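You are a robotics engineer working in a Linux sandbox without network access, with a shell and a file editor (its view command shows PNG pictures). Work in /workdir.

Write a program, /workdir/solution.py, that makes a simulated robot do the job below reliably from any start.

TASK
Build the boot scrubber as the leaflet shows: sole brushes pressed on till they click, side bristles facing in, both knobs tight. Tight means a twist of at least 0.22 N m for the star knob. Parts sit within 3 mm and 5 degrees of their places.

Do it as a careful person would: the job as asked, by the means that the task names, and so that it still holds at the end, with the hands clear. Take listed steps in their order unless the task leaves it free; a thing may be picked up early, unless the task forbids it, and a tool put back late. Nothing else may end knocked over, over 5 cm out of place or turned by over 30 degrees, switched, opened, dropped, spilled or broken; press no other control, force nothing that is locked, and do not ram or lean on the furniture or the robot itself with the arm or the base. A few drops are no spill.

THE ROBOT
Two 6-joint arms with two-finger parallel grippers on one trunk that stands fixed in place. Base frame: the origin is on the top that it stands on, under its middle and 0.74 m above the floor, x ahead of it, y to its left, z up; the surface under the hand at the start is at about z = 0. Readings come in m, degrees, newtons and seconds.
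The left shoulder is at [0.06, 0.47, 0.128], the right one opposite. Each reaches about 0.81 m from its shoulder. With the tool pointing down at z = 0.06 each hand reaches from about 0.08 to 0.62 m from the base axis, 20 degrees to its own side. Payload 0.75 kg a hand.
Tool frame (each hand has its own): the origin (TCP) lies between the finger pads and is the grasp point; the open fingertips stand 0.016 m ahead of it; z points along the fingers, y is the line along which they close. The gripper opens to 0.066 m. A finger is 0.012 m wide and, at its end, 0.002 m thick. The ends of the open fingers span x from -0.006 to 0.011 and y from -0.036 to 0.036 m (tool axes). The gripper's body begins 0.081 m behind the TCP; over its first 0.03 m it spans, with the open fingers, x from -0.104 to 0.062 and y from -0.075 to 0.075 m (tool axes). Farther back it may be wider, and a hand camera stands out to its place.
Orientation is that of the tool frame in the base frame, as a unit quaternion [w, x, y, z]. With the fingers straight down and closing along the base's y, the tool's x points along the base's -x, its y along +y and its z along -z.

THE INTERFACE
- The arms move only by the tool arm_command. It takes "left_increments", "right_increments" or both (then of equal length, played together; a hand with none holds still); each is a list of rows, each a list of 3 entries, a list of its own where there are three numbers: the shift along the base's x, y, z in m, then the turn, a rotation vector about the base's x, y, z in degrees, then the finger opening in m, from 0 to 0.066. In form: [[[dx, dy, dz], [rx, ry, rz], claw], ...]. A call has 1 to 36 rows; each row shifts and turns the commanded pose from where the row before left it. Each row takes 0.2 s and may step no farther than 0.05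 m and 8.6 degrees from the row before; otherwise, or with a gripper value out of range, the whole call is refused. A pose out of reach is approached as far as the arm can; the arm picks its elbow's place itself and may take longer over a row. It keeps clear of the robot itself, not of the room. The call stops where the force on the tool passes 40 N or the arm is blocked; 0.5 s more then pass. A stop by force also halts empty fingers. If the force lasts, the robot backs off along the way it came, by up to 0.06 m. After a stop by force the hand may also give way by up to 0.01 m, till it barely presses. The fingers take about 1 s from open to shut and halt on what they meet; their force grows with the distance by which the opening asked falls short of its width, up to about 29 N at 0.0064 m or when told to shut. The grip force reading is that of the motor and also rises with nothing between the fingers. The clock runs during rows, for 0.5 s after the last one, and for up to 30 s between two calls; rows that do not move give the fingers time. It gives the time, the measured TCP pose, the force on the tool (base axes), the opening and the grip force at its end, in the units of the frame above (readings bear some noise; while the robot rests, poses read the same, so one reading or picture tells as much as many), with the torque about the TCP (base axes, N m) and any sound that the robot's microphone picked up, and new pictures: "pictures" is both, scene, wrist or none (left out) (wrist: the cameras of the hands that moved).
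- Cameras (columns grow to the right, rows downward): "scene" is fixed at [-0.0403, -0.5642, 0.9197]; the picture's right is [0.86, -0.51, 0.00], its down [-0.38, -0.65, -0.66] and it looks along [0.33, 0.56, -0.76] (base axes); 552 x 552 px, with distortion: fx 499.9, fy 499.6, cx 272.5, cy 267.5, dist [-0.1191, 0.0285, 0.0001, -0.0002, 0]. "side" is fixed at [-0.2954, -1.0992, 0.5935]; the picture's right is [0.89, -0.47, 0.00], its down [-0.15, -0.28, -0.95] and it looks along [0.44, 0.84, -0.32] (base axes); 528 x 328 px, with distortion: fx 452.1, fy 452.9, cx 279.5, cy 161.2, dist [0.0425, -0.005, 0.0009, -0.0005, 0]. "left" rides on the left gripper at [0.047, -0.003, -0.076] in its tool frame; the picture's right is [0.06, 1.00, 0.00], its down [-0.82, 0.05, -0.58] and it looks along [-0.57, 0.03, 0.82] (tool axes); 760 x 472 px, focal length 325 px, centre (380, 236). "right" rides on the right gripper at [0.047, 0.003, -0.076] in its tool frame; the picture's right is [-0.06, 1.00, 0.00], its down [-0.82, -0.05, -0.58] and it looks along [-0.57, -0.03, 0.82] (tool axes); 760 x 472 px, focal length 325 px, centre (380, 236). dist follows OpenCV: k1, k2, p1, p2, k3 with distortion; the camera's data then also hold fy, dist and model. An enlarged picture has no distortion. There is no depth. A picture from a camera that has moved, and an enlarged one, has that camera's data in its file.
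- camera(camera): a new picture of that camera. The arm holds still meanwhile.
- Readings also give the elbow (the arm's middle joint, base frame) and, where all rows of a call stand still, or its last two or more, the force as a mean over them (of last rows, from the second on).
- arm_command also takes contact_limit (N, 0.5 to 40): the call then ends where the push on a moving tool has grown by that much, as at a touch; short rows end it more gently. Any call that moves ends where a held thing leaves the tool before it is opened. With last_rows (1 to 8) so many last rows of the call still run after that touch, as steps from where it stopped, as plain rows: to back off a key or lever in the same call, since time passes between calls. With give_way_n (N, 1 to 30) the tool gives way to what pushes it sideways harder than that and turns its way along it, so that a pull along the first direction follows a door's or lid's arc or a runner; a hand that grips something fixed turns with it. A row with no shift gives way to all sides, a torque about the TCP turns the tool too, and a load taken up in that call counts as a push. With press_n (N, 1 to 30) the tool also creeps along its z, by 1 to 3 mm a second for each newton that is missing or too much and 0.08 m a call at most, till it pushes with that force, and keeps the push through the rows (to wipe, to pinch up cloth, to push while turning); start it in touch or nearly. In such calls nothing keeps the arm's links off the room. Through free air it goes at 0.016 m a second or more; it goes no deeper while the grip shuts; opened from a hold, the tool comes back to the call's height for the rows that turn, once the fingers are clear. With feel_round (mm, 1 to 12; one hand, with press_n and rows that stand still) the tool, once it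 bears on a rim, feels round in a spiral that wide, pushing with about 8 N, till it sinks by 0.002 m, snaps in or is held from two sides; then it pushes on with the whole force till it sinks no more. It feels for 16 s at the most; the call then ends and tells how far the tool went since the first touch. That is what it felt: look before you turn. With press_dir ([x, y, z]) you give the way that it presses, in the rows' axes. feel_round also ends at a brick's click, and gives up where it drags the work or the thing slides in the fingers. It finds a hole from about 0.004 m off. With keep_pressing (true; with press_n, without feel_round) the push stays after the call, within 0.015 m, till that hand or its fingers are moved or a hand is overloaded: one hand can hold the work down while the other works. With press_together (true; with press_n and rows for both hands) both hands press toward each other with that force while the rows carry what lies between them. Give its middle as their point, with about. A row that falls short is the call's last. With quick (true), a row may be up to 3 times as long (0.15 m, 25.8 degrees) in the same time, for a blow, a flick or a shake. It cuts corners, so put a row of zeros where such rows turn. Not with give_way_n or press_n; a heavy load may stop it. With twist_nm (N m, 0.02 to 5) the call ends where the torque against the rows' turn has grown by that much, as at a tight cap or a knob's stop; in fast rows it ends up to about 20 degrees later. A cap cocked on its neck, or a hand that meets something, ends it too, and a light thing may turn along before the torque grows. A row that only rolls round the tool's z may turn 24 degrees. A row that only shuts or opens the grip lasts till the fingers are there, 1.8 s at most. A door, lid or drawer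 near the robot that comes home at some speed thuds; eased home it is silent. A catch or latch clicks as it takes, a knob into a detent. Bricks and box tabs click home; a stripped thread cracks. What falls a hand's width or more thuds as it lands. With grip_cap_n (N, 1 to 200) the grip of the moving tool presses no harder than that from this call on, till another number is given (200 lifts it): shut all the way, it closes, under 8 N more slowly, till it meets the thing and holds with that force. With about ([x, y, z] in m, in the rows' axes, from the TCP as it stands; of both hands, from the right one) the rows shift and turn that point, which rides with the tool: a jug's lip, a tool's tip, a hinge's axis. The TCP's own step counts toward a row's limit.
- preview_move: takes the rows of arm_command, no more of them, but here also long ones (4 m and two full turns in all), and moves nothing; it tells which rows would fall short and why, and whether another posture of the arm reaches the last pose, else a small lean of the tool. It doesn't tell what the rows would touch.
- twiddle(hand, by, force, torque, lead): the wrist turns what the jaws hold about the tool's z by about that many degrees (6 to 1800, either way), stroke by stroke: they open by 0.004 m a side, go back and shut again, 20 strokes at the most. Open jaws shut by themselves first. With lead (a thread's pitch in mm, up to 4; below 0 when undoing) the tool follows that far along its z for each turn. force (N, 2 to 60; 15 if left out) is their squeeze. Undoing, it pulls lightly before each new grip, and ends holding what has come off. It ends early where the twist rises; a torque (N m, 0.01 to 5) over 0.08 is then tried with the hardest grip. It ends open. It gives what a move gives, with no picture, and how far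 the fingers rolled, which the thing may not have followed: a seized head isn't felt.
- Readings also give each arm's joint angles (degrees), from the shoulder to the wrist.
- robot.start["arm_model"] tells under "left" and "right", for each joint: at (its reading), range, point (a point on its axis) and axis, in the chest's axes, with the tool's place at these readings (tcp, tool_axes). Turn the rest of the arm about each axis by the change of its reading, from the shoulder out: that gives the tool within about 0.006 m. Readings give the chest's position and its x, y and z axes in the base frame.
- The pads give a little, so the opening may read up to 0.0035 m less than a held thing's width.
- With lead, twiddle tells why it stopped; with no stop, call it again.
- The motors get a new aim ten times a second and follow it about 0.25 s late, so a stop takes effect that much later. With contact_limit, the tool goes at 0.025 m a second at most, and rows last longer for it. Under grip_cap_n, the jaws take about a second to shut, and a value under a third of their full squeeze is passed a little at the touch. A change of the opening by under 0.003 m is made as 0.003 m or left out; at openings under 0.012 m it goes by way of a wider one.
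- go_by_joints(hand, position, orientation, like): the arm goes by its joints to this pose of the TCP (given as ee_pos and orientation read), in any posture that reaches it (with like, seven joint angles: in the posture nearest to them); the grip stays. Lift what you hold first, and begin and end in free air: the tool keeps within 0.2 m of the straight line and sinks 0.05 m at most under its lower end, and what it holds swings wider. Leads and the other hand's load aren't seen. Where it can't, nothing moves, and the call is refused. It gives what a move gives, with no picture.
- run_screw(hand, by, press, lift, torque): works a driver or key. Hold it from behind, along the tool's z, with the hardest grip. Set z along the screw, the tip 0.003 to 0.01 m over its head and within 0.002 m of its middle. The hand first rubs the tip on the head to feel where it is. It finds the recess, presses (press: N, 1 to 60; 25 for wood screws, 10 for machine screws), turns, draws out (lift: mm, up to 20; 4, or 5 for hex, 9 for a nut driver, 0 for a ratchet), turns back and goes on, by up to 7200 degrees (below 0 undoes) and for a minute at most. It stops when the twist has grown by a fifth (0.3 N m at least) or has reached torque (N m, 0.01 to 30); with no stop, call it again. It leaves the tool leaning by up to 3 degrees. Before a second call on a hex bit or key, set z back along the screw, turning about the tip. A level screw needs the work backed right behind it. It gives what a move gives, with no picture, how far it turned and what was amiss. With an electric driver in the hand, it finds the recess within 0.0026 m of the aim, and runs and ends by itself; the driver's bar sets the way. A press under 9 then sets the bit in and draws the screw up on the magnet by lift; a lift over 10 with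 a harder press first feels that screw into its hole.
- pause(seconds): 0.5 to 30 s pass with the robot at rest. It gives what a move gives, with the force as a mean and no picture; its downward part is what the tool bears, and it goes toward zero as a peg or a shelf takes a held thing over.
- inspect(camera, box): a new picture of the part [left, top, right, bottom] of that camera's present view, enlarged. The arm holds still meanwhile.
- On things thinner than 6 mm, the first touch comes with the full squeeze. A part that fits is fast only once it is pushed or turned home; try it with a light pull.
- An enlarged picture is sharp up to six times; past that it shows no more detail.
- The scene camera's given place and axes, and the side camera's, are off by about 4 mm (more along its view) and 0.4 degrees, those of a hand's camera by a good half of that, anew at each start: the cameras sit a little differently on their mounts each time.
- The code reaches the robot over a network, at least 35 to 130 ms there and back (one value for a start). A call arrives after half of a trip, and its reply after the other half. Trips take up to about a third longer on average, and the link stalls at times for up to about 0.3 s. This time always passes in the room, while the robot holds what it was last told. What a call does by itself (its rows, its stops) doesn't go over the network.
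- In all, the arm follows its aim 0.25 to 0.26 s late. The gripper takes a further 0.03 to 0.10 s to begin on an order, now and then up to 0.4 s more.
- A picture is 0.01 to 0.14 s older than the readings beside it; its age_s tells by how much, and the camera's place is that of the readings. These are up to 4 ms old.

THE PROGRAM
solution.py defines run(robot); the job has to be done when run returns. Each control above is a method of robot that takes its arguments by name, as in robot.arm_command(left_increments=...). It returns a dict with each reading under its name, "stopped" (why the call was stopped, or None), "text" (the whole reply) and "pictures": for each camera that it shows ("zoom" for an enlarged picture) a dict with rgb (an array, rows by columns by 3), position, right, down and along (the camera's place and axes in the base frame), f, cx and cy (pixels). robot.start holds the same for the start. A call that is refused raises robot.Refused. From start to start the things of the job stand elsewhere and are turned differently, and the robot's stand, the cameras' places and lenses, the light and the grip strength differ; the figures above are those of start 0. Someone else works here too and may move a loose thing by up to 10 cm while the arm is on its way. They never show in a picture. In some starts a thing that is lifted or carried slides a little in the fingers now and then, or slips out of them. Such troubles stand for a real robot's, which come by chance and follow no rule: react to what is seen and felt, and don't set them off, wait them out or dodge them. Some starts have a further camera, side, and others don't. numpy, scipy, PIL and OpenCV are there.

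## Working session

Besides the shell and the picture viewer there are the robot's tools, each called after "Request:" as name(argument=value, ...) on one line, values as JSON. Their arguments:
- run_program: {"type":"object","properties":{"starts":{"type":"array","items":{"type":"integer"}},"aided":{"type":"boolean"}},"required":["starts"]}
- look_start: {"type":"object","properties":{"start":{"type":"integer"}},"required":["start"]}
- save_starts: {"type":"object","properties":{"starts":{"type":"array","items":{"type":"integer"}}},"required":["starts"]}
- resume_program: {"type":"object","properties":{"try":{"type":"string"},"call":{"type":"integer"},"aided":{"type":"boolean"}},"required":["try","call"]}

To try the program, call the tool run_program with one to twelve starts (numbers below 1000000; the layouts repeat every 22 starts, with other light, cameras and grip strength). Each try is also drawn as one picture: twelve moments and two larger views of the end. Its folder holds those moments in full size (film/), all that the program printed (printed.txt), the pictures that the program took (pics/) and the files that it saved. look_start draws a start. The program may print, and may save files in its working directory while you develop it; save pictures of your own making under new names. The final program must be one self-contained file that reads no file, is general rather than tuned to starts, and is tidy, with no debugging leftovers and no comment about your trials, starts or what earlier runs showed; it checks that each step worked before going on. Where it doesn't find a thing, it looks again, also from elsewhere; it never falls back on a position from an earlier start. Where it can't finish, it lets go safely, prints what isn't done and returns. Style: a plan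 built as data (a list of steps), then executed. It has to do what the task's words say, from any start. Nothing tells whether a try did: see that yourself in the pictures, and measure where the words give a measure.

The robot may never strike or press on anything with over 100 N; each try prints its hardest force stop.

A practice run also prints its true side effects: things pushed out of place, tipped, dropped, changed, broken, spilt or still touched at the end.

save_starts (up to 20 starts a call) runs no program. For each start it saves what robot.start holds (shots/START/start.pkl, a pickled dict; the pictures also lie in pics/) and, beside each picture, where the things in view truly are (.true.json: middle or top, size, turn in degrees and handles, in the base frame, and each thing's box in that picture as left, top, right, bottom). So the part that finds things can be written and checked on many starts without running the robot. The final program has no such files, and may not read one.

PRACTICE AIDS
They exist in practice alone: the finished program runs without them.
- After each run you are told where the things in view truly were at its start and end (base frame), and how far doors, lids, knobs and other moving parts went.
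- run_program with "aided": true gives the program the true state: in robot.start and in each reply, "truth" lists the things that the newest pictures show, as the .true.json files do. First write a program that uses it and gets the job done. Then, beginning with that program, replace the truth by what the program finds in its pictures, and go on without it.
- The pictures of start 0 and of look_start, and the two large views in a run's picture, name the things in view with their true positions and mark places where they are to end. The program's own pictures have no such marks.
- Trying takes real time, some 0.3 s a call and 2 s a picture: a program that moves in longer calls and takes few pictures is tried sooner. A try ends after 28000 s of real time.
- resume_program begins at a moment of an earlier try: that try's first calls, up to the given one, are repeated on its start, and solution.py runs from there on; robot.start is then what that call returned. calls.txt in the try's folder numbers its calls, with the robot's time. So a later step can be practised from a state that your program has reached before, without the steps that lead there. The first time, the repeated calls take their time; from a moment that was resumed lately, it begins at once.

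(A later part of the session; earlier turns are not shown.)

```bash
cd /workdir; cat src/g_work.py
```

```text
# ---------------------------------------------------------------- picking up and setting down

LIFT, CELL, STEEPEST = 0.06, 0.005, -0.45
IN_HAND_DOUBT = (4, 0.5, 1), (0.5, 4, 0.5)


class Move:
    """An arm, a grip, the openings for taking and letting go, and where the thing goes; source is where it was taken."""

    def __init__(self, arm, grip, taking, leaving, target, cost):
        self.arm, self.grip, self.taking, self.leaving = arm, grip, taking, leaving
        self.target, self.cost, self.source = target, cost, None


def raised(place, height):
    return pose(height * Z) @ place


class Handler(Bench):
    """Finds, picks up, turns and sets down the loose parts."""

    def stance(self, arm, tool, thing, rise):
        """The cost of working at this pose of the tool, with room to back off and to rise; None if out of reach."""
        if tool[2, 2] > STEEPEST:
            return None
        postures = []
        for place in (tool, tool @ thing.kind.back_off, raised(tool, rise)):
            postures.append(arm.reach(place))
            if postures[-1] is None or np.abs(postures[-1] - postures[0]).max() > 45:
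                return None
        return 2 * max(arm.strain(q) for q in postures) + abs(postures[0][3]) / 60

    def leeway(self, arm, tool, thing, openings, rise):
        """The first of these openings that is clear of all else at this pose, and a cost for a close shave; None if none is."""
        away, gaps = (tool @ thing.kind.back_off, raised(tool, rise)), []
        if any(self.clearance(arm, arm.reach(place), openings[-1], (thing,)) < 0.006 for place in away):
            return None
        for k, opening in enumerate(openings):
            gaps.append((min(0.008, self.clearance(arm, arm.reach(tool), opening, (thing,))) - k * MM, k))
            if gaps[-1][0] >= 0.004:
                break
        gap, k = max(gaps)
        if gap + k * MM < 0.0015 or not all(arm.allows(place, openings[k]) for place in (tool, *away)):
            return None
        return openings[k], (0.008 - gap) / 0.003

    def plan(self, thing, place, grips, targets, rise, accept=lambda target: True, lift=LIFT):
        """The cheapest move of a thing from a pose to one of the (target, cost) pairs; None if there is none."""
        picks = [(grip.cost + at_pick, arm, grip) for arm in self.arms.values() for grip in grips
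                 for at_pick in [self.stance(arm, place @ grip.tool, thing, lift)] if at_pick is not None]
        accepted = functools.cache(lambda k: accept(targets[k][0]))
        best, limit, least = None, np.inf, min(extra for _, extra in targets)
        for at_pick, arm, grip in sorted(picks, key=lambda option: option[0]):
            wide, narrow = ([min(WIDE, width + spare * MM) for spare in spares]
                            for width, spares in ((grip.gape, (22, 15, 9)), (grip.width, (11, 7))))
            taking = at_pick + least < limit and self.leeway(arm, place @ grip.tool, thing, wide, lift)
            if not taking:
                continue
            posture = arm.reach(place @ grip.tool)
            options = [(at_pick + taking[1] + extra + at_target + np.abs(arm.reach(target @ grip.held) - posture).max() / 200, k)
                       for k, (target, extra) in enumerate(targets)
                       for at_target in [self.stance(arm, target @ grip.held, thing, rise)] if at_target is not None]
            for cost, k in sorted(options):
                target = targets[k][0]
                leaving = cost < limit and self.leeway(arm, target @ grip.held, thing, narrow, rise)
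                if leaving and cost + leaving[1] < limit + 0.5 and accepted(k):
                    best = Move(arm, grip, taking[0], leaving[0], target, cost + leaving[1])
                    limit = best.cost - 0.5
        if rise == 0.04 or sys._getframe(1).f_code.co_name != "leads_on": note("plan", thing.kind.name, len(picks), *([round(limit, 1), best.arm.side, fmt(best.grip.tool), fmt(best.target), best.taking, best.leaving] if best else []))  #D
        return best

    def levels(self):
        """The flat tops that things can stand on: the pose of each, its half sizes and its paint."""
        levels = [(np.eye(4), (1, 1), STEEL), (self.frame.place @ at(z=PLATE_TOP), (0.127, 0.102), GREEN)]
        if self.board.place is not None:
            levels.append((self.board.place @ at(z=BOARD_TOP), (0.082, 0.117), WOOD))
        if len(self.soles()) == 3:
            levels.append((self.frame.place @ at(0, ROW_Y, PLATE_TOP + SOLE_TOP), (0.064, 0.072), None))
        return levels

    def ground(self, thing):
        """Measures a thing anew as standing on the level under it, if it was seen within a few mm of that or below."""
        kind, corners = thing.kind, carry(thing.place, thing.kind.shape.corners)
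        heights = np.sort(corners[:, 2])
        footing = (corners[corners[:, 2] < heights[0] + 0.003] + thing.middle) / 2
        level = max(place[2, 3] for place, half, _ in self.levels() if (np.abs(carry(inv(place), footing)[:, :2]) < half).all(1).any())
        flat = heights[3] - heights[0] < 0.003
        if heights[0] < (level + 0.0045 if flat else 0):
            guess = raised(thing.place, level - heights[:4].mean() if flat else -heights[0])
            thing.place = Fit(kind.shape, guess, thing.views, kind.doubt(guess, 0.2), self.shapes((thing,)), (5, 2.5, 1.2)).place
        note("ground", level, heights[:4] * 1000, thing.place)  #D

    def level_places(self, thing, views):
        """For each level that things can be set on: its height, and maps of where it is and of the room above it."""
        cells = grid(*WORK_AREA, CELL)
        size = len(np.unique(cells[:, 1])), len(np.unique(cells[:, 0]))
        shapes = self.shapes((thing,)) + self.room[1:] + [arm.body()[0] for arm in self.arms.values()]
        for place, half, paint in self.levels():
            height = place[2, 3]
            points = cells + height * Z
            ground, right, seen = (np.abs(carry(inv(place), points)[:, :2]) < half).all(1), 0, 0
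            for view in views if paint is not None else ():
                eye, pixels = view.camera[:3, 3], view.project(points)
                shown = view.shows(pixels) & (cast(self.shapes(), eye, points + 0.003 * Z - eye)[0] > 1)
                right, seen = right + shown * pick(view.paints[paint], pixels), seen + shown
            free = np.pad(np.ones(np.subtract(size, 2), np.uint8), 1)
            for corners in (carry(where, solid.corners) for shape, where in shapes for solid in shape.solids):
                if corners[:, 2].max() > height + 0.004 and corners[:, 2].min() < height + 0.07:
                    cv2.fillConvexPoly(free, cv2.convexHull(np.int32(((corners - cells[0])[:, :2] / CELL).round())), 0)
            ground = cv2.medianBlur(np.float32(ground & (right >= 0.5 * seen)).reshape(size), 3)
            yield height, ground, cv2.distanceTransform(free, cv2.DIST_L2, 5) * CELL

    def free_places(self, thing, rests, levels):
        """Poses in which a thing could be set down, each with a cost, the cheapest first."""
        spots, found = grid(*WORK_AREA, 3 * CELL), []
        for (height, ground, room), yaw in itertools.product(levels, range(0, 360, 15)):
            for rest in rests:
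                place = turn(Z, yaw) @ rest
                low, high = (extreme(carry(rest, thing.kind.shape.corners), axis=0) for extreme in (np.min, np.max))
                outline = np.array([(x, y, 0) for x in np.linspace(low[0], high[0], 5) for y in np.linspace(low[1], high[1], 9)])
                middle = outline.mean(0)
                whole, core = (((spots - spots[0])[:, None] + carry(turn(Z, yaw), middle + (outline - middle) * scale))[..., :2] / CELL
                               for scale in (1, 0.8))
                gaps = pick(room, whole, cv2.BORDER_CONSTANT).min(1)
                good = np.flatnonzero((pick(ground, core, cv2.BORDER_CONSTANT).min(1) > 0.5) & (gaps > 0.009))
                costs = 0.03 / gaps[good] + np.linalg.norm(spots[good] - thing.middle, axis=1) + self.chance.random(len(good))
                found += [(pose(spots[i] + height * Z) @ place, cost) for i, cost in zip(good, costs)]
        return sorted(found, key=lambda option: option[1])

    def stagings(self, thing):
        """Grips, each lot with a batch of places to set a thing down at, the most useful first."""
        kind = thing.kind
        if kind is BAR:
            yield kind.rough, [(self.frame.place @ at(0, ROW_Y + way * 63, PLATE_TOP + SOLE_TOP) @ turn(Z, yaw) @ rest, 0)
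                               for way in (-1, 1) for yaw in (0, 180) for rest, _ in kind.rests]
            return
        levels = list(self.level_places(thing, thing.views + self.last_overview))
        as_it_lies = [kind.lying(pose(rotation=thing.place[:3, :3]))]
        for stage, grips in [*((stage, kind.grips) for stage in kind.stages), (as_it_lies, kind.grips + kind.rough)]:
            grips = [grip for grip in grips
                     if any(self.stance(arm, thing.place @ grip.tool, thing, LIFT) is not None for arm in self.arms.values())]
            steepness = [min([(rest @ grip.held)[2, 2] for grip in grips], default=0) for rest in stage]
            rests = [stage[k] for k in np.argsort(steepness) if steepness[k] < STEEPEST]
            for start in range(0, len(rests), 3):
                places = self.free_places(thing, rests[start:start + 3], levels)
                note("stage", len(rests), len(places))  #D
                for count in (150, 600) if places else ():
                    yield grips, places[:count // 3] + places[count // 3::len(places) // count + 1]

    def plan_stage(self, thing, goals, rise):
        """A move that sets a thing down where, and in a way that, it is nearer to being fitted; None if there is none."""
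        kind = thing.kind

        def leads_on(target):
            place = kind.settled(target)
            if kind is BAR or any(place[2, :3] @ (rest @ twin)[2, :3] > 0.99 for rest in kind.stages[0] for twin in kind.twins):
                return self.plan(thing, place, kind.fitting, goals, rise) is not None
            return self.plan(thing, place, kind.grips, [(place, 0)], 0) is not None

        return first(self.plan(thing, thing.place, grips, places, 0.04, leads_on) for grips, places in self.stagings(thing))

    def set_down(self, move):
        arm, (thing, hold) = move.arm, move.arm.load
        tool = move.target @ inv(hold)
        self.travel(arm, arm.reach(raised(tool, 0.04)))
        self.check_grip(move)
        arm.close_in(tool, -Z, (20, 9))
        for height in (2, -2, -5):
            arm.close_in(tool, -Z, (height,), free=False)
            note("set", height, e6(arm.tool, tool), arm.force)  #D
            if offset(arm.tool, tool)[2] > (height + 2.5) * MM:
                break
        arm.relax()
        self.let_go(move)
        thing.place = thing.kind.settled(thing.place)

    def nearest_arm(self, thing):
        return min(self.arms.values(), key=lambda arm: np.linalg.norm(thing.middle - arm.linkage.shoulder) - 0.05 * (arm is self.left))

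    def look_round(self, thing, arm, elevation=62):
        """Views of a thing from two opposite sides."""
        if thing.kind is KNOB:
            distance, across = 0.2, heading(thing.middle - arm.linkage.shoulder) + 90
        else:
            distance, across = 0.27, heading(thing.place[:3, 0 if thing.kind is BAR else 1]) + 90
        across += self.chance.uniform(-40, 40) * (self.setbacks > 0)
        return self.look(arm, thing.middle, distance, (across, across + 180), elevation)

    def on_frame(self, thing):
        return (np.abs(carry(inv(self.frame.place), thing.middle)[:2]) < FRAME.shape.box[1][:2]).all()

    def still_perched(self, thing):
        """Whether a thing that was left on the frame or on another part is still there; measures it anew if so."""
        shape, others = thing.kind.shape, self.shapes((thing,))
        if not self.on_frame(thing) or (thing.kind is not BAR and carry(thing.place, shape.corners)[:, 2].min() < 0.015):
            return False
        fit = Fit(shape, sharpen(shape, thing.place, thing.views, 0.008), thing.views, (5, 5), others)
        note("perched", fit.quality, fit.place)  #D
        thing.place = fit.place
        return fit.quality > 0.4 and agreement(shape, fit.place, thing.views, thing.kind.paint, others)[0] > 0.6

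    def examine(self, thing):
        """Looks closely at a thing, and all round if it isn't where it was."""
        for attempt in range(3):
            if thing.place is None:
                self.take_stock(self.overview() + (self.tour() if attempt else []))
            if thing.place is not None:
                middle, thing.views = thing.middle, self.look_round(thing, self.nearest_arm(thing))
                area = [(v - 0.05, v + 0.05) for v in middle[:2]]
                found = thing.views and (thing.laid and self.still_perched(thing) or self.seek(thing, thing.views, area))
                snap(thing.kind.name[:5], thing.views, [(thing.kind.shape, thing.place)] if found else [], middle)  #D
                if found:
                    return self.ground(thing)
                thing.place, thing.laid = None, False
        raise Setback(f"the {thing.kind.name} wasn't found")

    def grasp(self, thing, move):
        """Checks from just above that the thing is still there, and grips it."""
        arm, kind = move.arm, thing.kind
        self.make_room(arm)
        self.travel(arm, arm.reach(thing.place @ move.grip.tool @ kind.back_off))
        arm.open_to(WIDE if self.clearance(arm, arm.joints, WIDE) > 0.004 else move.taking)
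        views = [self.hand_view(arm)] + [view.seen_from(view.camera, (1.5, 0.3)) for view in thing.views]
        fit = Fit(kind.shape, thing.place, views, kind.doubt(thing.place, 0.3), self.shapes((thing,)), (6, 3, 1.5))
        note("pre", fit.place, fit.qualities, e6(fit.place, thing.place))  #D
        snap("pre", views[:1], [(kind.shape, fit.place)])  #D
        if fit.qualities[0] < 0.3:
            thing.place = None
            raise Setback(f"the {kind.name} has moved")
        thing.place, tool = fit.place, fit.place @ move.grip.tool
        arm.claw = move.taking
        arm.close_in(tool, tool[:3, 2], kind.back_off[2, 3] / MM * np.array([-0.73, -0.53]))
        arm.close_in(tool, tool[:3, 2], (-3 if kind is BAR else 0,), free=False, contact_limit=20)
        miss = offset(inv(tool) @ arm.tool, np.eye(4))
        note("at grip", miss * 1000, arm.force)  #D
        if np.linalg.norm(miss[:3]) > 0.006:
            raise Setback(f"the fingers didn't get round the {kind.name}")
        arm.fingers(0)
        note("shut", arm.opening, move.grip.width, arm.force, e6(arm.tool, tool))  #D
        return inv(move.grip.held @ shift(miss[0], 0, miss[2]))

    def take(self, thing, move):
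        arm = move.arm
        arm.load = thing, self.grasp(thing, move)
        self.last_move, move.source, thing.laid = move, arm.tool @ arm.load[1], False
        self.check_grip(move)
        arm.go(raised(arm.tool, LIFT), 0.012)
        thing.place = None
        note("lifted", arm.opening, arm.force)  #D
        self.check_grip(move)

    @staticmethod
    def check_grip(move):
        if not max(0.0008, move.grip.width - 0.009) < move.arm.opening < move.grip.width + 0.005:
            raise Setback("the part isn't held as it should be")

    @staticmethod
    def let_go(move):
        arm, (thing, hold) = move.arm, move.arm.load
        thing.place, thing.laid, arm.load = arm.tool @ hold, True, None
        arm.fingers(move.leaving)
        note("let go", thing.place, arm.force, arm.clicks)  #D
        arm.go(arm.tool @ thing.kind.back_off, 0.01)

    def check_frame(self):
        """Makes sure by the scene camera where the frame is, and with it what is fitted to it."""
        riders = [part for part in self.parts if part.fitted]

        def confirmed(guess):
            others = self.shapes((self.frame, *riders)) + [(part.kind.shape, guess @ part.seat) for part in riders]
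            fit = Fit(FRAME.shape, guess, [self.scene_view(carry(guess, FRAME.shape.corners))], ((5, 5, 0.1), (0.05, 0.05, 2)), others)
            note("frame", fit.quality, e6(fit.place, self.frame.place))  #D
            if fit.quality > 0.4:
                self.frame.place = fit.place
                for part in riders:
                    part.place = fit.place @ part.seat
            return fit.quality > 0.4

        if not confirmed(self.frame.place):
            whole = Shape(FRAME.shape.solids + [solid.moved(part.seat) for part in riders for solid in part.kind.shape.solids])
            found = self.hunt(Kind("scrubber", whole, GREEN, (0, 0, 0), UPRIGHT, halo=None), self.overview(), WORK_AREA, self.standing())
            if found is None or not confirmed(levelled(found)):
                raise Setback("the frame wasn't found")

    def measure(self, thing, guess, views, doubt, axes, more=()):
        """Fits the frame and a part near it to views by a hand and one by the scene camera, all as the first view has them.

        more: further views of the frame alone, from nearly the same posture as the first.
        """
        shape, others = thing.kind.shape, self.shapes((self.frame, thing))
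        views = [*views, self.scene_view(np.vstack([carry(self.frame.place, FRAME.shape.corners), carry(guess, shape.corners)]))]
        bare = [view.without([(shape, guess)], 6).seen_from(view.camera, (2, 0.2) if k else (0.01, 0.001)) for k, view in enumerate(views)]
        frame = Fit(FRAME.shape, self.frame.place, bare + [view.seen_from(view.camera, (0.3, 0.05)) for view in more],
                    ((3, 3, 1), (0.3, 0.3, 1)), others, (6, 3, 1.5))
        views = [view.seen_from(frame.cameras[k], (0.3, 0.01) if k else (0.5, 0.05)) for k, view in enumerate(views)]
        part = Fit(shape, guess, views, doubt, others + [(FRAME.shape, frame.place)], axes=axes)
        note("measure", frame.qualities, e6(frame.place, self.frame.place), part.qualities, e6(inv(axes) @ part.place, inv(axes) @ guess))  #D
        snap("hover", [v.seen_from(c) for v, c in zip(views, part.cameras)], [(shape, part.place), (FRAME.shape, frame.place)])  #D
        if frame.quality < 0.3:
            raise Setback("the frame has moved")
        return frame, part

    def line_up(self, move, seat, rise):
        """Holds the part over its seat, measures it and the frame there, and gives the tool's pose that seats it."""
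        arm, (thing, hold) = move.arm, move.arm.load
        self.check_frame()
        hover, more = raised(self.frame.place @ seat, rise) @ inv(hold), []
        higher = first(q for height in (0.07, 0.04) for q in [arm.reach(raised(hover, height))]
                       if q is not None and self.clearance(arm, q, arm.opening, load=arm.load) > 0.012)
        if higher is not None:
            self.travel(arm, higher)
            more = [self.hand_view(arm).without([(thing.kind.shape, arm.tool @ hold)], 6)]
        self.travel(arm, arm.reach(hover))
        self.check_grip(move)
        frame, part = self.measure(thing, arm.tool @ hold, [self.hand_view(arm)], IN_HAND_DOUBT, arm.tool, more)
        arm.load = thing, inv(arm.tool) @ part.place
        return frame.place @ seat @ inv(arm.load[1])
```

```bash
cd /workdir; cat src/h_job.py; cat tmp/ed.py tmp/mk.sh tmp/stub_full.py tmp/sm.sh tmp/show.sh
```

```text
# ---------------------------------------------------------------- fitting the parts

TIGHT_ENOUGH, STROKE, KNOB_OPENING, PRESS_OPENING = 0.38, 240, 0.054, 0.012
TO_AND_FRO = np.repeat([1, -1, -1, 1], 3)
PRESSING = grips_across((0, 0, SOLE_TOP), X, -Z, 0, 0, (0,), either_way(12, 24))


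class Fitter(Handler):
    """Brings each part to its seat on the frame and makes it fast."""

    def __init__(self, robot):
        super().__init__(robot)
        self.placed, self.last_move = {}, None
        self.bar_ends = itertools.cycle([at(90), turn(Z, 180) @ at(90)])

    def fetch(self, thing, seat, step):
        """Picks a part up in a grip that suits its seat, setting it down on the way as often as that takes."""
        for _ in range(5):
            self.examine(thing)
            goals = [(self.frame.place @ seat @ twin, 0) for twin in thing.kind.twins]
            move = self.plan(thing, thing.place, thing.kind.fitting, goals, step.rise * MM)
            if move:
                self.take(thing, move)
                return move
            move = self.plan_stage(thing, goals, step.rise * MM)
            if not move:
                break
            self.take(thing, move)
            self.set_down(move)
        raise Setback(f"there is no way to get hold of the {thing.kind.name}")

    # ---- ways of joining; tool is the pose of the tool that seats the held part

    @staticmethod
    def height(arm, tool):
        return offset(arm.tool, tool)[2] / MM

    def tip_in(self, arm, tool, meet):
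        """Starts the bar in its slots: one end first, which is pushed against its slot's end while the other is lowered."""
        hold = arm.load[1] @ next(self.bar_ends)

        def held(along, aside, height, swing, tilt):
            return tool @ hold @ at(along, aside, height) @ turn(Z, swing) @ turn(Y, tilt) @ inv(hold)

        arm.close_in(held(-4.5, 0, 0, 0, 4), -Z, meet + np.array([18, 10, 4]))
        way = [held(-4.5, 1.5 * np.sin(np.pi * k / 3), meet + 2 - 8 * k / 18, 0, 4) for k in range(1, 19)]
        way += [held(along, 0, meet - 6, 0, 4) for along in range(-3, 4)]
        way += [held(3, 0, meet - 6, 0.6 * np.sin(np.pi * k / 3), 4 - 4.5 * k / 24) for k in range(1, 25)]
        arm.follow([arm.linkage.joints(place, arm.joints) for place in way], free=False)
        arm.close_in(tool, -Z, (meet - 10,), free=False)
        note("tipped", e6(arm.tool, tool), arm.force, arm.opening)  #D
        return self.height(arm, tool) < meet - 3.5

    def engage(self, arm, tool, meet):
        """Whether the held part could be started on its pins or stud, which it meets so many mm above its seat."""
        arm.close_in(tool, -Z, meet + np.array([18, 10, 4]), contact_limit=20)
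        note("over", e6(arm.tool, tool))  #D
        arm.close_in(tool, -Z, (meet - 7,), free=False)
        note("lower", meet - 7, e6(arm.tool, tool), arm.force, arm.opening)  #D
        if self.height(arm, tool) > meet - 3.5:
            arm.press(7, [STILL] * 3, feel_round=4)
            note("felt", e6(arm.tool, tool), arm.force, arm.opening)  #D
        return self.height(arm, tool) < meet - 3.5 and np.linalg.norm(offset(arm.tool, tool)[:2]) < 0.006

    def unclicked(self):
        """How many of the sole brushes on the frame weren't heard to click home, or were heard to come off again."""
        return len(self.soles()) - self.left.clicks - self.right.clicks

    def click_home(self):
        """Presses on the middle of each sole brush, the newest first, as long as a click is due; rocks it where it jams."""
        for sole in [thing for thing in reversed(self.placed.values()) if thing in self.soles()]:
            due = self.unclicked()
            move = due > 0 and self.plan(sole, sole.place, PRESSING, [(sole.place, 0)], 0.09, lift=0.09)
            if move:
                arm, tool, across = move.arm, sole.place @ move.grip.tool, sole.place[:3, 0]
                self.make_room(arm)
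                self.travel(arm, arm.reach(raised(tool, 0.09)))
                arm.open_to(PRESS_OPENING)
                arm.close_in(tool, -Z, (40, 20, 10, 5))
                arm.close_in(tool, -Z, (-2,), free=False)
                note("on it", e6(arm.tool, tool), arm.force, arm.opening)  #D
                for force, rock in ((14, 0), (22, 0), (22, 1), (30, 1.4), (30, 2)):
                    if self.unclicked() >= due:
                        inward = across * np.sign(offset(tool, arm.tool)[:3] @ across)
                        arm.press(force, [np.r_[way * rock * MM * inward, 0, 0, 0] for way in TO_AND_FRO])
                        note("press", force, e6(arm.tool, tool), arm.force, arm.clicks)  #D
                arm.press(1, give_way_n=1)
                arm.go(raised(tool, 0.09), 0.012, free=False)
                note("off", e6(arm.tool, raised(tool, 0.09)))  #D
                self.last_move = move

    def slide_home(self, arm, tool):
        """Pushes the part down gently, rocking it about the upright where it sticks."""
        heights = [self.height(arm, tool)]
        for force, rock in ((6, 0), (6, 0), (8, 0.7), (8, 1.3), (12, 1.3)):
            rows = [np.r_[0, 0, 0, np.radians(rock * way) * Z] for way in TO_AND_FRO]
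            arm.press(force, rows + [STILL] * 6, give_way_n=2)
            heights.append(self.height(arm, tool))
            note("slid", force, rock, e6(arm.tool, tool), arm.force, arm.opening)  #D
            if heights[-1] < 2.5 and heights[-2] - heights[-1] < 0.5:
                break
        arm.press(1, give_way_n=1)
        note("eased", e6(arm.tool, tool), arm.force)  #D
        return heights[-1] < 3.5

    def roll_range(self, arm, q, knob):
        """The least and the most that the wrist may be wound to from a posture over a knob."""
        start, ends = (q - arm.zeros)[5] * arm.linkage.mirror, []
        for way in (-10, 10):
            end = start
            while abs(end + way) < 168 and self.clearance(
                    arm, q + ROLL * (end + way - start) * arm.linkage.mirror, KNOB_OPENING, (knob,)) > 0.006:
                end += way
            ends.append(end)
        return ends

    def start_thread(self, arm, tool):
        room = self.roll_range(arm, arm.joints, arm.load[0])[1] - arm.wound
        arm.roll(min(room, 120), twist_nm=0.15)
        note("started", room, e6(arm.tool, tool), arm.force, arm.twist)  #D
        arm.press(1, give_way_n=1)
        return True

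    def regrip(self, move, posture, degrees):
        """Lets go of the knob, winds the wrist back by whole lobes, and grips it again."""
        arm, middle = move.arm, move.arm.linkage.tool(posture)
        arm.centre_on(posture)
        arm.fingers(KNOB_OPENING)
        for swings in ((-degrees,), (60, -60), (60, -60)):
            for swing in swings:
                arm.roll(swing)
            arm.lag = np.where(ROLL, arm.lag, arm.lag + 0.8 * (arm.aim - arm.q - arm.lag))
            note("back", e6(arm.tool, middle)[:3])  #D
            if apart(arm.tool, middle)[0] < 0.0035:
                break
            arm.centre_on(posture)
        arm.fingers(0)
        self.check_grip(move)

    def plan_turning(self, knob):
        """The grip on a seated knob that leaves the wrist the most room to roll."""
        def merit(move):
            return min(np.ptp(self.roll_range(move.arm, move.arm.reach(knob.place @ move.grip.tool), knob)), STROKE + 60) / 30 - move.cost

        moves = [self.plan(knob, knob.place, [grip], [(knob.place, 0)], 0, lift=0) for grip in KNOB.fitting]
        if not any(moves):
            raise Setback("there is no way to get hold of the star knob")
        return max(filter(None, moves), key=merit)

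    def tighten(self, knob):
        """Turns a knob stroke by stroke till it meets its seat, and on in small steps till the twist is enough."""
        move = self.plan_turning(knob)
        arm = move.arm
        self.grasp(knob, move)
        self.check_grip(move)
        keep(self, arm=arm.side)  #D
        middle, (least, most), idle = knob.place @ move.grip.tool, self.roll_range(arm, arm.joints, knob), []
        middle[2, 3] = (self.frame.place @ STUD_ENDS[0] @ move.grip.tool)[2, 3] + 0.002
        posture = arm.linkage.joints(middle, arm.joints)
        note("range", least, most, arm.wound)  #D
        for _ in range(int(3600 / np.clip(most - least - 60, 60, STROKE))):
            met = arm.roll(min(most - arm.wound, STROKE), twist_nm=0.12)["stopped"]
            note("stroke", arm.wound, e6(arm.tool, middle)[:3], arm.force, arm.twist, arm.opening, met and met[:30])  #D
            if not met:
                idle.append(arm.twist)
            enough = TIGHT_ENOUGH + np.clip(np.median(idle or [0.05]), 0, 0.15)
            for _ in range(12 if met else 0):
                if arm.twist < enough and arm.wound < most:
                    arm.roll(3)
                    note("nip", arm.wound, arm.twist)  #D
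            if arm.twist >= enough:
                arm.fingers(KNOB_OPENING)
                arm.go(arm.tool @ KNOB.back_off, 0.01)
                knob.place = pose(knob.place[:3, 3], (arm.tool @ inv(move.grip.tool))[:3, :3])
                return
            self.regrip(move, posture, min(STROKE, (arm.wound - least) // 60 * 60))
        raise Setback("the star knob didn't get tight")

    # ---- steps

    def put_on(self, step):
        """Fetches a part, joins it to a free seat and lets go of it."""
        self.take_stock(self.overview())
        seats = [seat for seat in step.seats if all(apart(seat, part.seat)[0] > 0.02 for part in self.placed.values())]
        seat = max(seats, key=lambda seat: np.linalg.norm((self.frame.place @ seat)[:3, 3] - self.right.linkage.shoulder))

        def rank(part):
            if part.place is None:
                return 3 * part.tries + 2
            return -99 if self.on_frame(part) else 3 * part.tries - part.place[2, 2]

        thing = min((part for part in self.parts if part.kind is step.kind and not part.fitted), key=rank)
        thing.tries += 1
        move = self.fetch(thing, seat, step)
        seat = min((seat @ twin for twin in thing.kind.twins), key=lambda seat: apart(self.frame.place @ seat, move.target)[1])
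        keep(self, seat=seat, step=PLAN.index(step))  #D
        self.join(move, seat, step)

    def join(self, move, seat, step):
        arm, thing = move.arm, move.arm.load[0]
        for _ in range(5):
            try:
                tool = self.line_up(move, seat, step.rise * MM)
                if step.start(self, arm, tool, step.meet) and step.join(self, arm, tool):
                    self.placed[step], thing.seat = thing, seat
                    return self.let_go(move)
            except Setback as trouble:
                note("trouble", trouble)  #D
                if thing.fitted:
                    raise
            self.check_grip(move)
            sunk = (self.frame.place @ seat)[2, 3] + (step.meet + 12) * MM - (arm.tool @ arm.load[1])[2, 3]
            arm.go(raised(arm.tool, max(sunk, 0)), 0.008)
        raise Setback(f"the {thing.kind.name} wouldn't go on")

    def check_seat(self, step, highest):
        """Looks whether a step's part sits in its place, so many mm above it at the most; if not, it counts as loose."""
        thing, arm = self.placed[step], self.last_move.arm
        seat = min(step.seats, key=lambda seat: apart(seat, thing.seat)[0])
        thing.place = self.frame.place @ thing.seat if thing.place is None else thing.place
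        thing.place = raised(thing.place, max(0, (self.frame.place @ seat)[2, 3] - thing.place[2, 3]))
        thing.views = self.look_round(thing, arm, 50)
        self.park(arm)
        frame, part = self.measure(thing, thing.place, thing.views, ((2, 2, 4), (2, 2, 10 if thing.kind is KNOB else 2)), self.frame.place)
        found = inv(frame.place) @ part.place
        miss = min((offset(found, seat @ twin) for twin in thing.kind.twins), key=lambda miss: np.linalg.norm(miss[3:]))
        askew = np.degrees(np.linalg.norm(miss[3:5 if thing.kind is KNOB else 6]))
        note("SEAT", thing.kind.name, part.quality, miss * np.repeat([1000, 57.3], 3))  #D
        thing.place, thing.seat = self.frame.place @ found, found
        if part.quality < 0.25 or np.linalg.norm(miss[:2]) > 0.004 or miss[2] > highest * MM or askew > 5 + highest / 2:
            del self.placed[step]
            thing.seat = None
            raise Setback(f"the {thing.kind.name} isn't in its place")

    def carry_out(self, step):
        self.check_frame()
        if step not in self.placed:
            self.put_on(step)
        if step.kind is KNOB:
            self.check_seat(step, 10)
            self.tighten(self.placed[step])
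        self.click_home()
        self.check_seat(step, 4)
        if self.unclicked() > 0:
            raise Setback("a sole brush hasn't clicked home")
        self.placed[step].views = []

    def recover(self):
        """Puts back what is still held, and gets the hands clear."""
        for arm in self.arms.values():
            if arm.load:
                move = self.last_move
                try:
                    self.check_grip(move)
                    move.target, move.leaving = move.source, move.taking
                    self.set_down(move)
                except Setback:
                    if arm.load:
                        arm.load[0].place, arm.load = None, None
            if apart(arm.tool, PARKED[arm.side])[0] > 0.03:
                arm.fingers(max(arm.claw, arm.opening + 0.012))
                backs = (arm.linkage.joints(arm.tool @ shift(z=-back), arm.joints) for back in (0.05, 0.025, 0))
                arm.follow(arm.sweep(arm.joints, first(backs)))
                self.park(arm)

    def persist(self, action, *arguments):
        """Whether an action could be brought off within a few tries."""
        for self.setbacks in range(8):
            try:
                action(*arguments)
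                return True
            except (Setback, self.robot.Refused) as trouble:
                note("SETBACK", trouble)  #D
                print("Setback:", trouble)
            try:
                self.recover()
            except (Setback, self.robot.Refused) as trouble:
                note("SETBACK in recover", trouble)  #D
                print("Setback:", trouble)
        return False


# ---------------------------------------------------------------- the plan

class Step:
    """One part to fit. meet: its height over its seat, in mm, where it first touches; rise: where it is lined up."""

    def __init__(self, what, kind, seats, start, join, meet, rise):
        self.what, self.kind, self.seats, self.start, self.join, self.meet, self.rise = what, kind, seats, start, join, meet, rise


OUTER_PINS = [at(s * PIN_GAP, ROW_Y, PLATE_TOP) for s in (-1, 1)]
FACING_IN = [at(s * STUD_X, ROW_Y, PEDESTAL_TOP + SIDE_HALF) @ turn(Z, 90 + 90 * s) for s in (-1, 1)]
STUD_ENDS = [at(s * STUD_X, ROW_Y, PEDESTAL_TOP + 2 * SIDE_HALF) for s in (-1, 1)]
PLAN = [
    Step("yellow sole brush on the middle pins", YELLOW_SOLE, [at(0, ROW_Y, PLATE_TOP)], Fitter.engage, Fitter.slide_home, 12, 63),
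    Step("first black sole brush on outer pins", BLACK_SOLE, OUTER_PINS, Fitter.engage, Fitter.slide_home, 12, 63),
    Step("second black sole brush on outer pins", BLACK_SOLE, OUTER_PINS, Fitter.engage, Fitter.slide_home, 12, 63),
    Step("mud bar in its slots", BAR, [at(0, SLOT_Y, PLATE_TOP)], Fitter.tip_in, Fitter.slide_home, 34.5, 60),
    Step("first side brush on its stud", SIDE_BRUSH, FACING_IN, Fitter.engage, Fitter.slide_home, 62.2, 88),
    Step("second side brush on its stud", SIDE_BRUSH, FACING_IN, Fitter.engage, Fitter.slide_home, 62.2, 88),
    Step("first star knob tight", KNOB, STUD_ENDS, Fitter.engage, Fitter.start_thread, 13, 36),
    Step("second star knob tight", KNOB, STUD_ENDS, Fitter.engage, Fitter.start_thread, 13, 36),
]


def run(robot):
    fitter, to_do = Fitter(robot), list(PLAN)
    if fitter.persist(fitter.get_bearings):
        while to_do and fitter.persist(fitter.carry_out, to_do[0]):
            print("Done:", to_do.pop(0).what)
    for step in to_do:
        print("Not done:", step.what)
V='/workdir/src/b_vision.py'; P='/workdir/src/c_parts.py'; K='/workdir/src/d_kin.py'; A='/workdir/src/e_arm.py'; B='/workdir/src/f_bench.py'; W='/workdir/src/g_work.py'; J='/workdir/src/h_job.py'
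def sub(f,a,b):
    s=open(f).read(); assert s.count(a)==1,(f,a,s.count(a)); open(f,'w').write(s.replace(a,b))
def span(f,a,b,new):
    """replace from the start of a up to the start of b"""
    s=open(f).read(); assert s.count(a)==1,(f,a,s.count(a)); i=s.index(a); j=s.index(b,i+1) if b else len(s); open(f,'w').write(s[:i]+new+s[j:])
#!/bin/bash
# mk.sh dir call last [extra]
python - "$@" <<'P'
import sys
d,n,last=sys.argv[1:4]; e=sys.argv[4] if len(sys.argv)>4 else 'pass'
open('/workdir/solution.py','w').write(open('/workdir/tmp/stub_resume.py').read().replace('DIR',d).replace('CALL',n).replace('LAST',last).replace('EXTRA',e))
P
import sys; sys.path.insert(0,'/workdir/tmp')
from dev import *
import lib
_co=Fitter.carry_out
def co(self,step):
    keep(self,step=PLAN.index(step)); _co(self,step)
Fitter.carry_out=co
def run(robot): guarded(lib.run,robot)
#!/bin/bash
# one-line-per-event summary of runs
for d in /workdir/runs/$1_*; do echo "== $(basename $d) $(tail -1 $d/dbg.txt)"; grep -E "SETBACK|trouble|Trace|Error|noway|REFUSED" $d/dbg.txt | sed 's/stopped in row [0-9]* (\(left\|right\) hand): //g; s/; the commanded pose.*//g' | cut -c1-110 | head -${2:-8}; done
#!/bin/bash
# show.sh dir lo hi [exclude] [width]
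awk -F: -v a=$2 -v b=$3 '$1+0>=a && $1+0<=b' /workdir/runs/$1/dbg.txt | grep -vE "cand|${4:-zzzz}" | sed 's/stopped in row [0-9]* (\(left\|right\) hand): //g; s/; the commanded pose is now the measured one//g' | cut -c1-${5:-170}
```

```bash
cd /workdir; cat src/c_parts.py
```

```text
# ---------------------------------------------------------------- the kit, in mm

PLATE_TOP, PIN_TOP, POST_TOP, PEDESTAL_TOP, STUD_TOP = 8.0, 20.0, 42.5, 60.0, 122.2
ROW_Y, PIN_GAP, STUD_X, SLOT_Y = 18.0, 50.0, 100.0, -88.0
SOLE_TOP, SIDE_HALF, KNOB_TOP, BAR_TOP, BOARD_TOP = 45.0, 25.0, 29.0, 60.0, 8.0
DOWN = turn(Y, 180)


def at(x=0.0, y=0.0, z=0.0):
    return shift(x * MM, y * MM, z * MM)


def frame_shape():
    solids = [block((-129.7, 129.7), (-104.8, 104.8), (2.5, PLATE_TOP), GREEN)]
    for s in (-1, 1):
        solids += [block((s * 89.7, s * 111.4), (ROW_Y - 29.7, ROW_Y + 29.7), (PLATE_TOP, PEDESTAL_TOP), GREEN),
                   block((s * 111.4, s * 116.3), (ROW_Y - 29.7, ROW_Y + 29.7), (PLATE_TOP, 76.5), GREEN),
                   block((s * 80.3, s * 97.7), (SLOT_Y - 8.8, SLOT_Y - 3.15), (PLATE_TOP, POST_TOP), GREEN),
                   block((s * 80.3, s * 97.7), (SLOT_Y + 3.15, SLOT_Y + 8.8), (PLATE_TOP, POST_TOP), GREEN),
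                   block((s * 91.2, s * 97.7), (SLOT_Y - 3.15, SLOT_Y + 3.15), (PLATE_TOP, POST_TOP), GREEN),
                   rod(s * STUD_X, ROW_Y, 4, (PEDESTAL_TOP, STUD_TOP - 1.5), STEEL),
                   rod(s * STUD_X, ROW_Y, 4, (STUD_TOP - 1.5, STUD_TOP), STEEL, taper=0.7)]
        solids += [rod(x, ROW_Y + s * PIN_GAP, 3.6, (PIN_TOP - 2, PIN_TOP), STEEL, taper=0.7, ragged=0.4)
                   for x in (-PIN_GAP, 0, PIN_GAP)]
    return Shape(solids)


def sole_shape(paint):
    """The back lies on z = 0, the bristles point up, y runs along it."""
    return Shape([block((-17, 17), (-75, 75), (0, 18), WOOD),
                  block((-13.5, 13.5), (-71.5, 71.5), (18, SOLE_TOP), paint, top=((-14.7, 14.7), (-72, 72)), ragged=0.8)])


def side_shape():
    """The hole runs along z, the bristles point along x."""
    return Shape([block((-11, 11), (-75, 75), (-SIDE_HALF, SIDE_HALF), WOOD),
                  block((11, 42), (-72.3, 72.3), (-21.7, 21.7), BLUE, ragged=0.8),
                  rod(0, 0, 4.5, (-SIDE_HALF - 0.3, SIDE_HALF + 0.3), HOLE)])


def knob_shape():
    """The hub stands on z = 0, a lobe points along x."""
    lobe = np.array([(12.8, -7.4), (19.7, -2.1), (19.7, 2.1), (12.8, 7.4)])
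    lobes = [lobe @ turn(Z, 60 * k)[:2, :2].T for k in range(6)]
    star = [Solid(outline, outline, (17, KNOB_TOP - 0.5), PLASTIC) for outline in [[lobe[0] for lobe in lobes], *lobes]]
    return Shape([rod(0, 0, 10.5, (0, 17), PLASTIC), *star, rod(0, 0, 4.2, (-0.4, 0), HOLE)], 1.5)


OTHER_EDGE_UP = at(z=BAR_TOP) @ turn(X, 180)


def bar_solids(z):
    return [block((-90, 90), (-2.4, 2.4), (z, z + BAR_TOP - 0.3), GLOSS),
            block((-90, 90), (-2.4, 2.4), (z + BAR_TOP - 0.3, z + BAR_TOP), SHINE)]


class Grip:
    """A way to hold a thing: the tool's pose in the thing's axes, the width between the pads in mm, and a cost.

    Where the closing fingers tip the thing up, held is the tool's pose after that, and gape the opening that goes round it.
    """

    def __init__(self, tool, width, cost, held=None, gape=None):
        self.tool, self.width, self.cost = tool, width * MM, cost
        self.held, self.gape = tool if held is None else held, (gape or width) * MM


def astride(centre, closing, approach, depth):
    """The tool's pose with its pads on either side of a point, its fingertips that far past the point."""
    y, z = np.array(closing, float), np.array(approach, float)
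    return pose(np.array(centre) * MM, np.c_[np.cross(y, z), y, z]) @ at(z=depth - 16)


def grips_across(centre, closing, approach, width, depth, offsets, pitches, cost=0.0, lean=0):
    """Grips along a long thing, both ways round, with the hand pitched along it and perhaps leaning to one side."""
    along = np.cross(closing, approach)
    closing, approach = carry(turn(along, lean), [closing, approach])
    return [Grip(astride(centre + along * aside, closing * flip, carry(turn(closing, pitch), approach), depth),
                 width, cost + abs(aside) / 20 + abs(pitch) / 15 + abs(lean) / 10)
            for aside in offsets for pitch in pitches for flip in (1, -1)]


def either_way(*values):
    return [0, *(sign * value for value in values for sign in (-1, 1))]


def rough_brush_grips(shape):
    size = (shape.box[1] - shape.box[0]) / MM
    return [grip for closing, approach in ((X, Z), (X, -Z), (Z, X), (Z, -X)) for lean in either_way(12, 24)
            for grip in grips_across(shape.middle / MM + approach * (12 + abs(lean) / 4 - abs(size @ approach) / 2), closing, approach,
                                     size @ closing, 0, either_way(20, 40, 58), either_way(18, 36), 3, lean)]


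def knob_grips(azimuths, pitches, height, depth, width, cost):
    """Grips with the fingers closing across the knob, in these directions, and the hand slanting to either side."""
    return [Grip(astride((0, 0, height), way, carry(turn(way, s * pitch), -Z), depth), width, cost)
            for azimuth in azimuths for way in [turn(Z, azimuth)[:3, 0]] for pitch in pitches for s in ((-1, 1) if pitch else (1,))]


def rough_knob_grips():
    azimuths = range(0, 360, 15)
    return [*knob_grips(azimuths, range(30, 121, 15), 23, 4, 38, 2), *knob_grips(azimuths, range(75, 121, 15), 6, 4, 21, 2.5),
            *(grip for azimuth in azimuths for lean in either_way(15)
              for grip in grips_across((0, 0, KNOB_TOP / 2), Z, turn(Z, azimuth)[:3, 0], KNOB_TOP, 0, (0,), (0,), 3, lean))]


def bar_grips():
    """Grips by the faces at either long edge; those that lean tip the bar up about its other edge."""
    return [Grip(flip @ at(z=12) @ turn(X, lean) @ at(z=-12) @ grip.tool, 5, grip.cost + abs(lean) / 4, grip.tool, 5 + 1.6 * abs(lean))
            for depth, cost, leans in ((14, 0, either_way(15, 29)), (9, 3, either_way(15, 29)), (4.5, 8, (0,))) for lean in leans
            for grip in grips_across((0, 0, BAR_TOP - depth), Y, -Z, 5, depth, either_way(15, 25), either_way(12, 24, 34), cost)
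            for flip in (np.eye(4), OTHER_EDGE_UP)]


def bar_edge_grips():
    return [grip for side in (-1, 1) for lean in either_way(15, 30)
            for grip in grips_across((0, 0, BAR_TOP / 2), Z, side * Y, BAR_TOP * np.cos(np.radians(lean)), abs(lean) / 2 - 0.3,
                                     either_way(15, 30), either_way(15, 30), 0, lean)]


class Kind:
    """What a sort of thing looks like, how it can lie, and how it can be held.

    rests: the ways it lies by itself, each with the turn about the upright after which it looks the same.
    twins: the turns that leave it as it is.
    fitting: the grips that suit fitting it; turning: grips to turn it over; rough: grips that get it out of a tight spot.
    stages: the ways to set it down that lead on to fitting it, the best first.
    """

    def __init__(self, name, shape, paint, key, rests, twins=(), fitting=(), turning=(), stages=(), rough=(), halo=0.025, back_off=50):
        self.name, self.shape, self.paint, self.halo = name, shape, paint, halo
        self.key, self.back_off = np.array(key) * MM, at(z=-back_off)
        self.rests = [(self.lying(rotation), period) for rotation, period in rests]
        self.twins, self.fitting, self.grips = [np.eye(4), *twins], list(fitting), [*fitting, *turning]
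        self.stages, self.rough = [[self.lying(rotation) for rotation in stage] for stage in stages], list(rough)

    def doubt(self, place, height=4.0):
        """How far it may be from a pose at rest, in mm and degrees, along the axes that it has in that rest."""
        if not self.fitting:
            return (8, 8, 1), (0.5, 0.5, 6)
        bristles_up = self.key[2] > 0.03 and place[2, 2] > 0.9
        return (6, 6, height), (height / 4, 0.1, 6) if bristles_up else (height, height, 6)

    def settled(self, place):
        """The pose that it tips into when let go at this one."""
        up = max((rest[2, :3] @ twin[:3, :3] for rest, _ in self.rests for twin in self.twins), key=lambda up: up @ place[2, :3])
        if up @ place[2, :3] < 0.6:
            return place
        corners = carry(place, self.shape.corners)
        pivot, axis = corners[corners[:, 2].argmin()], np.cross(place[:3, :3] @ up, Z)
        return pose(pivot) @ turn(unit(axis), np.degrees(np.arcsin(np.linalg.norm(axis)))) @ pose(-pivot) @ place

    def lying(self, rotation):
        """The pose in which it rests on z = 0 with its key point over the origin."""
        x, y, _ = carry(rotation, self.key)
        return shift(-x, -y, -carry(rotation, self.shape.corners)[:, 2].min()) @ rotation


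def sole_kind(name, paint):
    turning = [grip for centre, closing, approach, width, depth in (
        ((9, 0, 22.5), Z, -X, 45, 7), ((-9, 0, 22.5), Z, X, 45, 7), ((0, 0, 5), X, Z, 34, 7))
        for grip in grips_across(centre, closing, approach, width, depth, either_way(12, 24), either_way(12, 24))]
    return Kind(name, sole_shape(paint), paint, (0, 0, 32), [(np.eye(4), 180), (turn(Y, 92), 360)], [turn(Z, 180)],
                grips_across((0, 0, SOLE_TOP - 11), X, -Z, 32, 11, either_way(12, 24, 36), either_way(12, 24)), turning,
                [[np.eye(4)], [turn(Y, 32), turn(Y, -32)], [turn(Y, 120), turn(Y, -120)]], rough_brush_grips(sole_shape(paint)))


UPRIGHT = [(np.eye(4), 360)]
FRAME = Kind("frame", frame_shape(), GREEN, (0, 0, 0), UPRIGHT, halo=None)
YELLOW_SOLE, BLACK_SOLE = sole_kind("yellow sole brush", YELLOW), sole_kind("black sole brush", BLACK)
SIDE_BRUSH = Kind(
    "side brush", side_shape(), BLUE, (27, 0, 0), [(np.eye(4), 360), (turn(Y, -90), 180)], [turn(X, 180)],
    [grip for s in (-1, 1) for grip in grips_across((16, 0, s * 13), X, -s * Z, 54, 11, either_way(15), either_way(12, 24, 34))],
    [*grips_across((31, 0, 0), Z, -X, 45, 11, either_way(15), either_way(12, 24)),
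     *grips_across((0, 0, 0), Z, X, 50, 11, either_way(15), either_way(12, 24))],
    [[np.eye(4), turn(X, 180)], [turn(Y, tilt) @ turn(X, flip) for tilt in (-28, 28) for flip in (0, 180)]],
    rough_brush_grips(side_shape()))
VALLEYS, LOBES, SLANTS = np.arange(30, 360, 60), np.arange(0, 360, 60), (25, 35, 45, 55)
KNOB = Kind(
    "star knob", knob_shape(), PLASTIC, (0, 0, 20), [(np.eye(4), 60), (turn(X, 180), 60), (turn(X, 66), 360)],
    [turn(Z, lobe) for lobe in LOBES[1:]], knob_grips(VALLEYS, (0,), 23, 9, 36, 0),
    [*knob_grips(VALLEYS, SLANTS, 23, 7, 36, 0.5), *knob_grips(LOBES, SLANTS, 23, 7, 40, 1),
     *knob_grips([*VALLEYS, *LOBES], (125, 135), 1.5, 5, 21, 1)],
    [[np.eye(4)], [turn(X, 80) @ turn(Z, 30 * k) for k in range(12)]], rough_knob_grips(), back_off=36)
FLAT = [(turn(X, 90), 180)]
BAR = Kind("mud bar", Shape(bar_solids(0)), SHINE, (0, 0, 30), [*FLAT, (turn(X, -90), 180)], [turn(Z, 180)], bar_grips(),
           rough=bar_edge_grips())
FALLEN_BAR = Kind("fallen mud bar", Shape([block((-90, 90), (-2.4, 2.4), (0, BAR_TOP), SHINE)]), SHINE, (0, 0, 30), FLAT,
                  fitting=BAR.fitting, halo=None)
HOLDER = Kind("bar holder", Shape([block((-70, 70), (s * 2.8, s * 18), (0, 22), WOOD) for s in (-1, 1)]), WOOD, (0, 10, 22), UPRIGHT)
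HELD_BAR = Kind("mud bar in its holder", Shape(HOLDER.shape.solids + bar_solids(8)), WOOD, (0, 10, 22), UPRIGHT)
BOARD = Kind("board", Shape([block((-85, 85), (-120, 120), (0, BOARD_TOP), WOOD)]), WOOD, (0, 0, 0), [(np.eye(4), 180)], halo=0.2)
```

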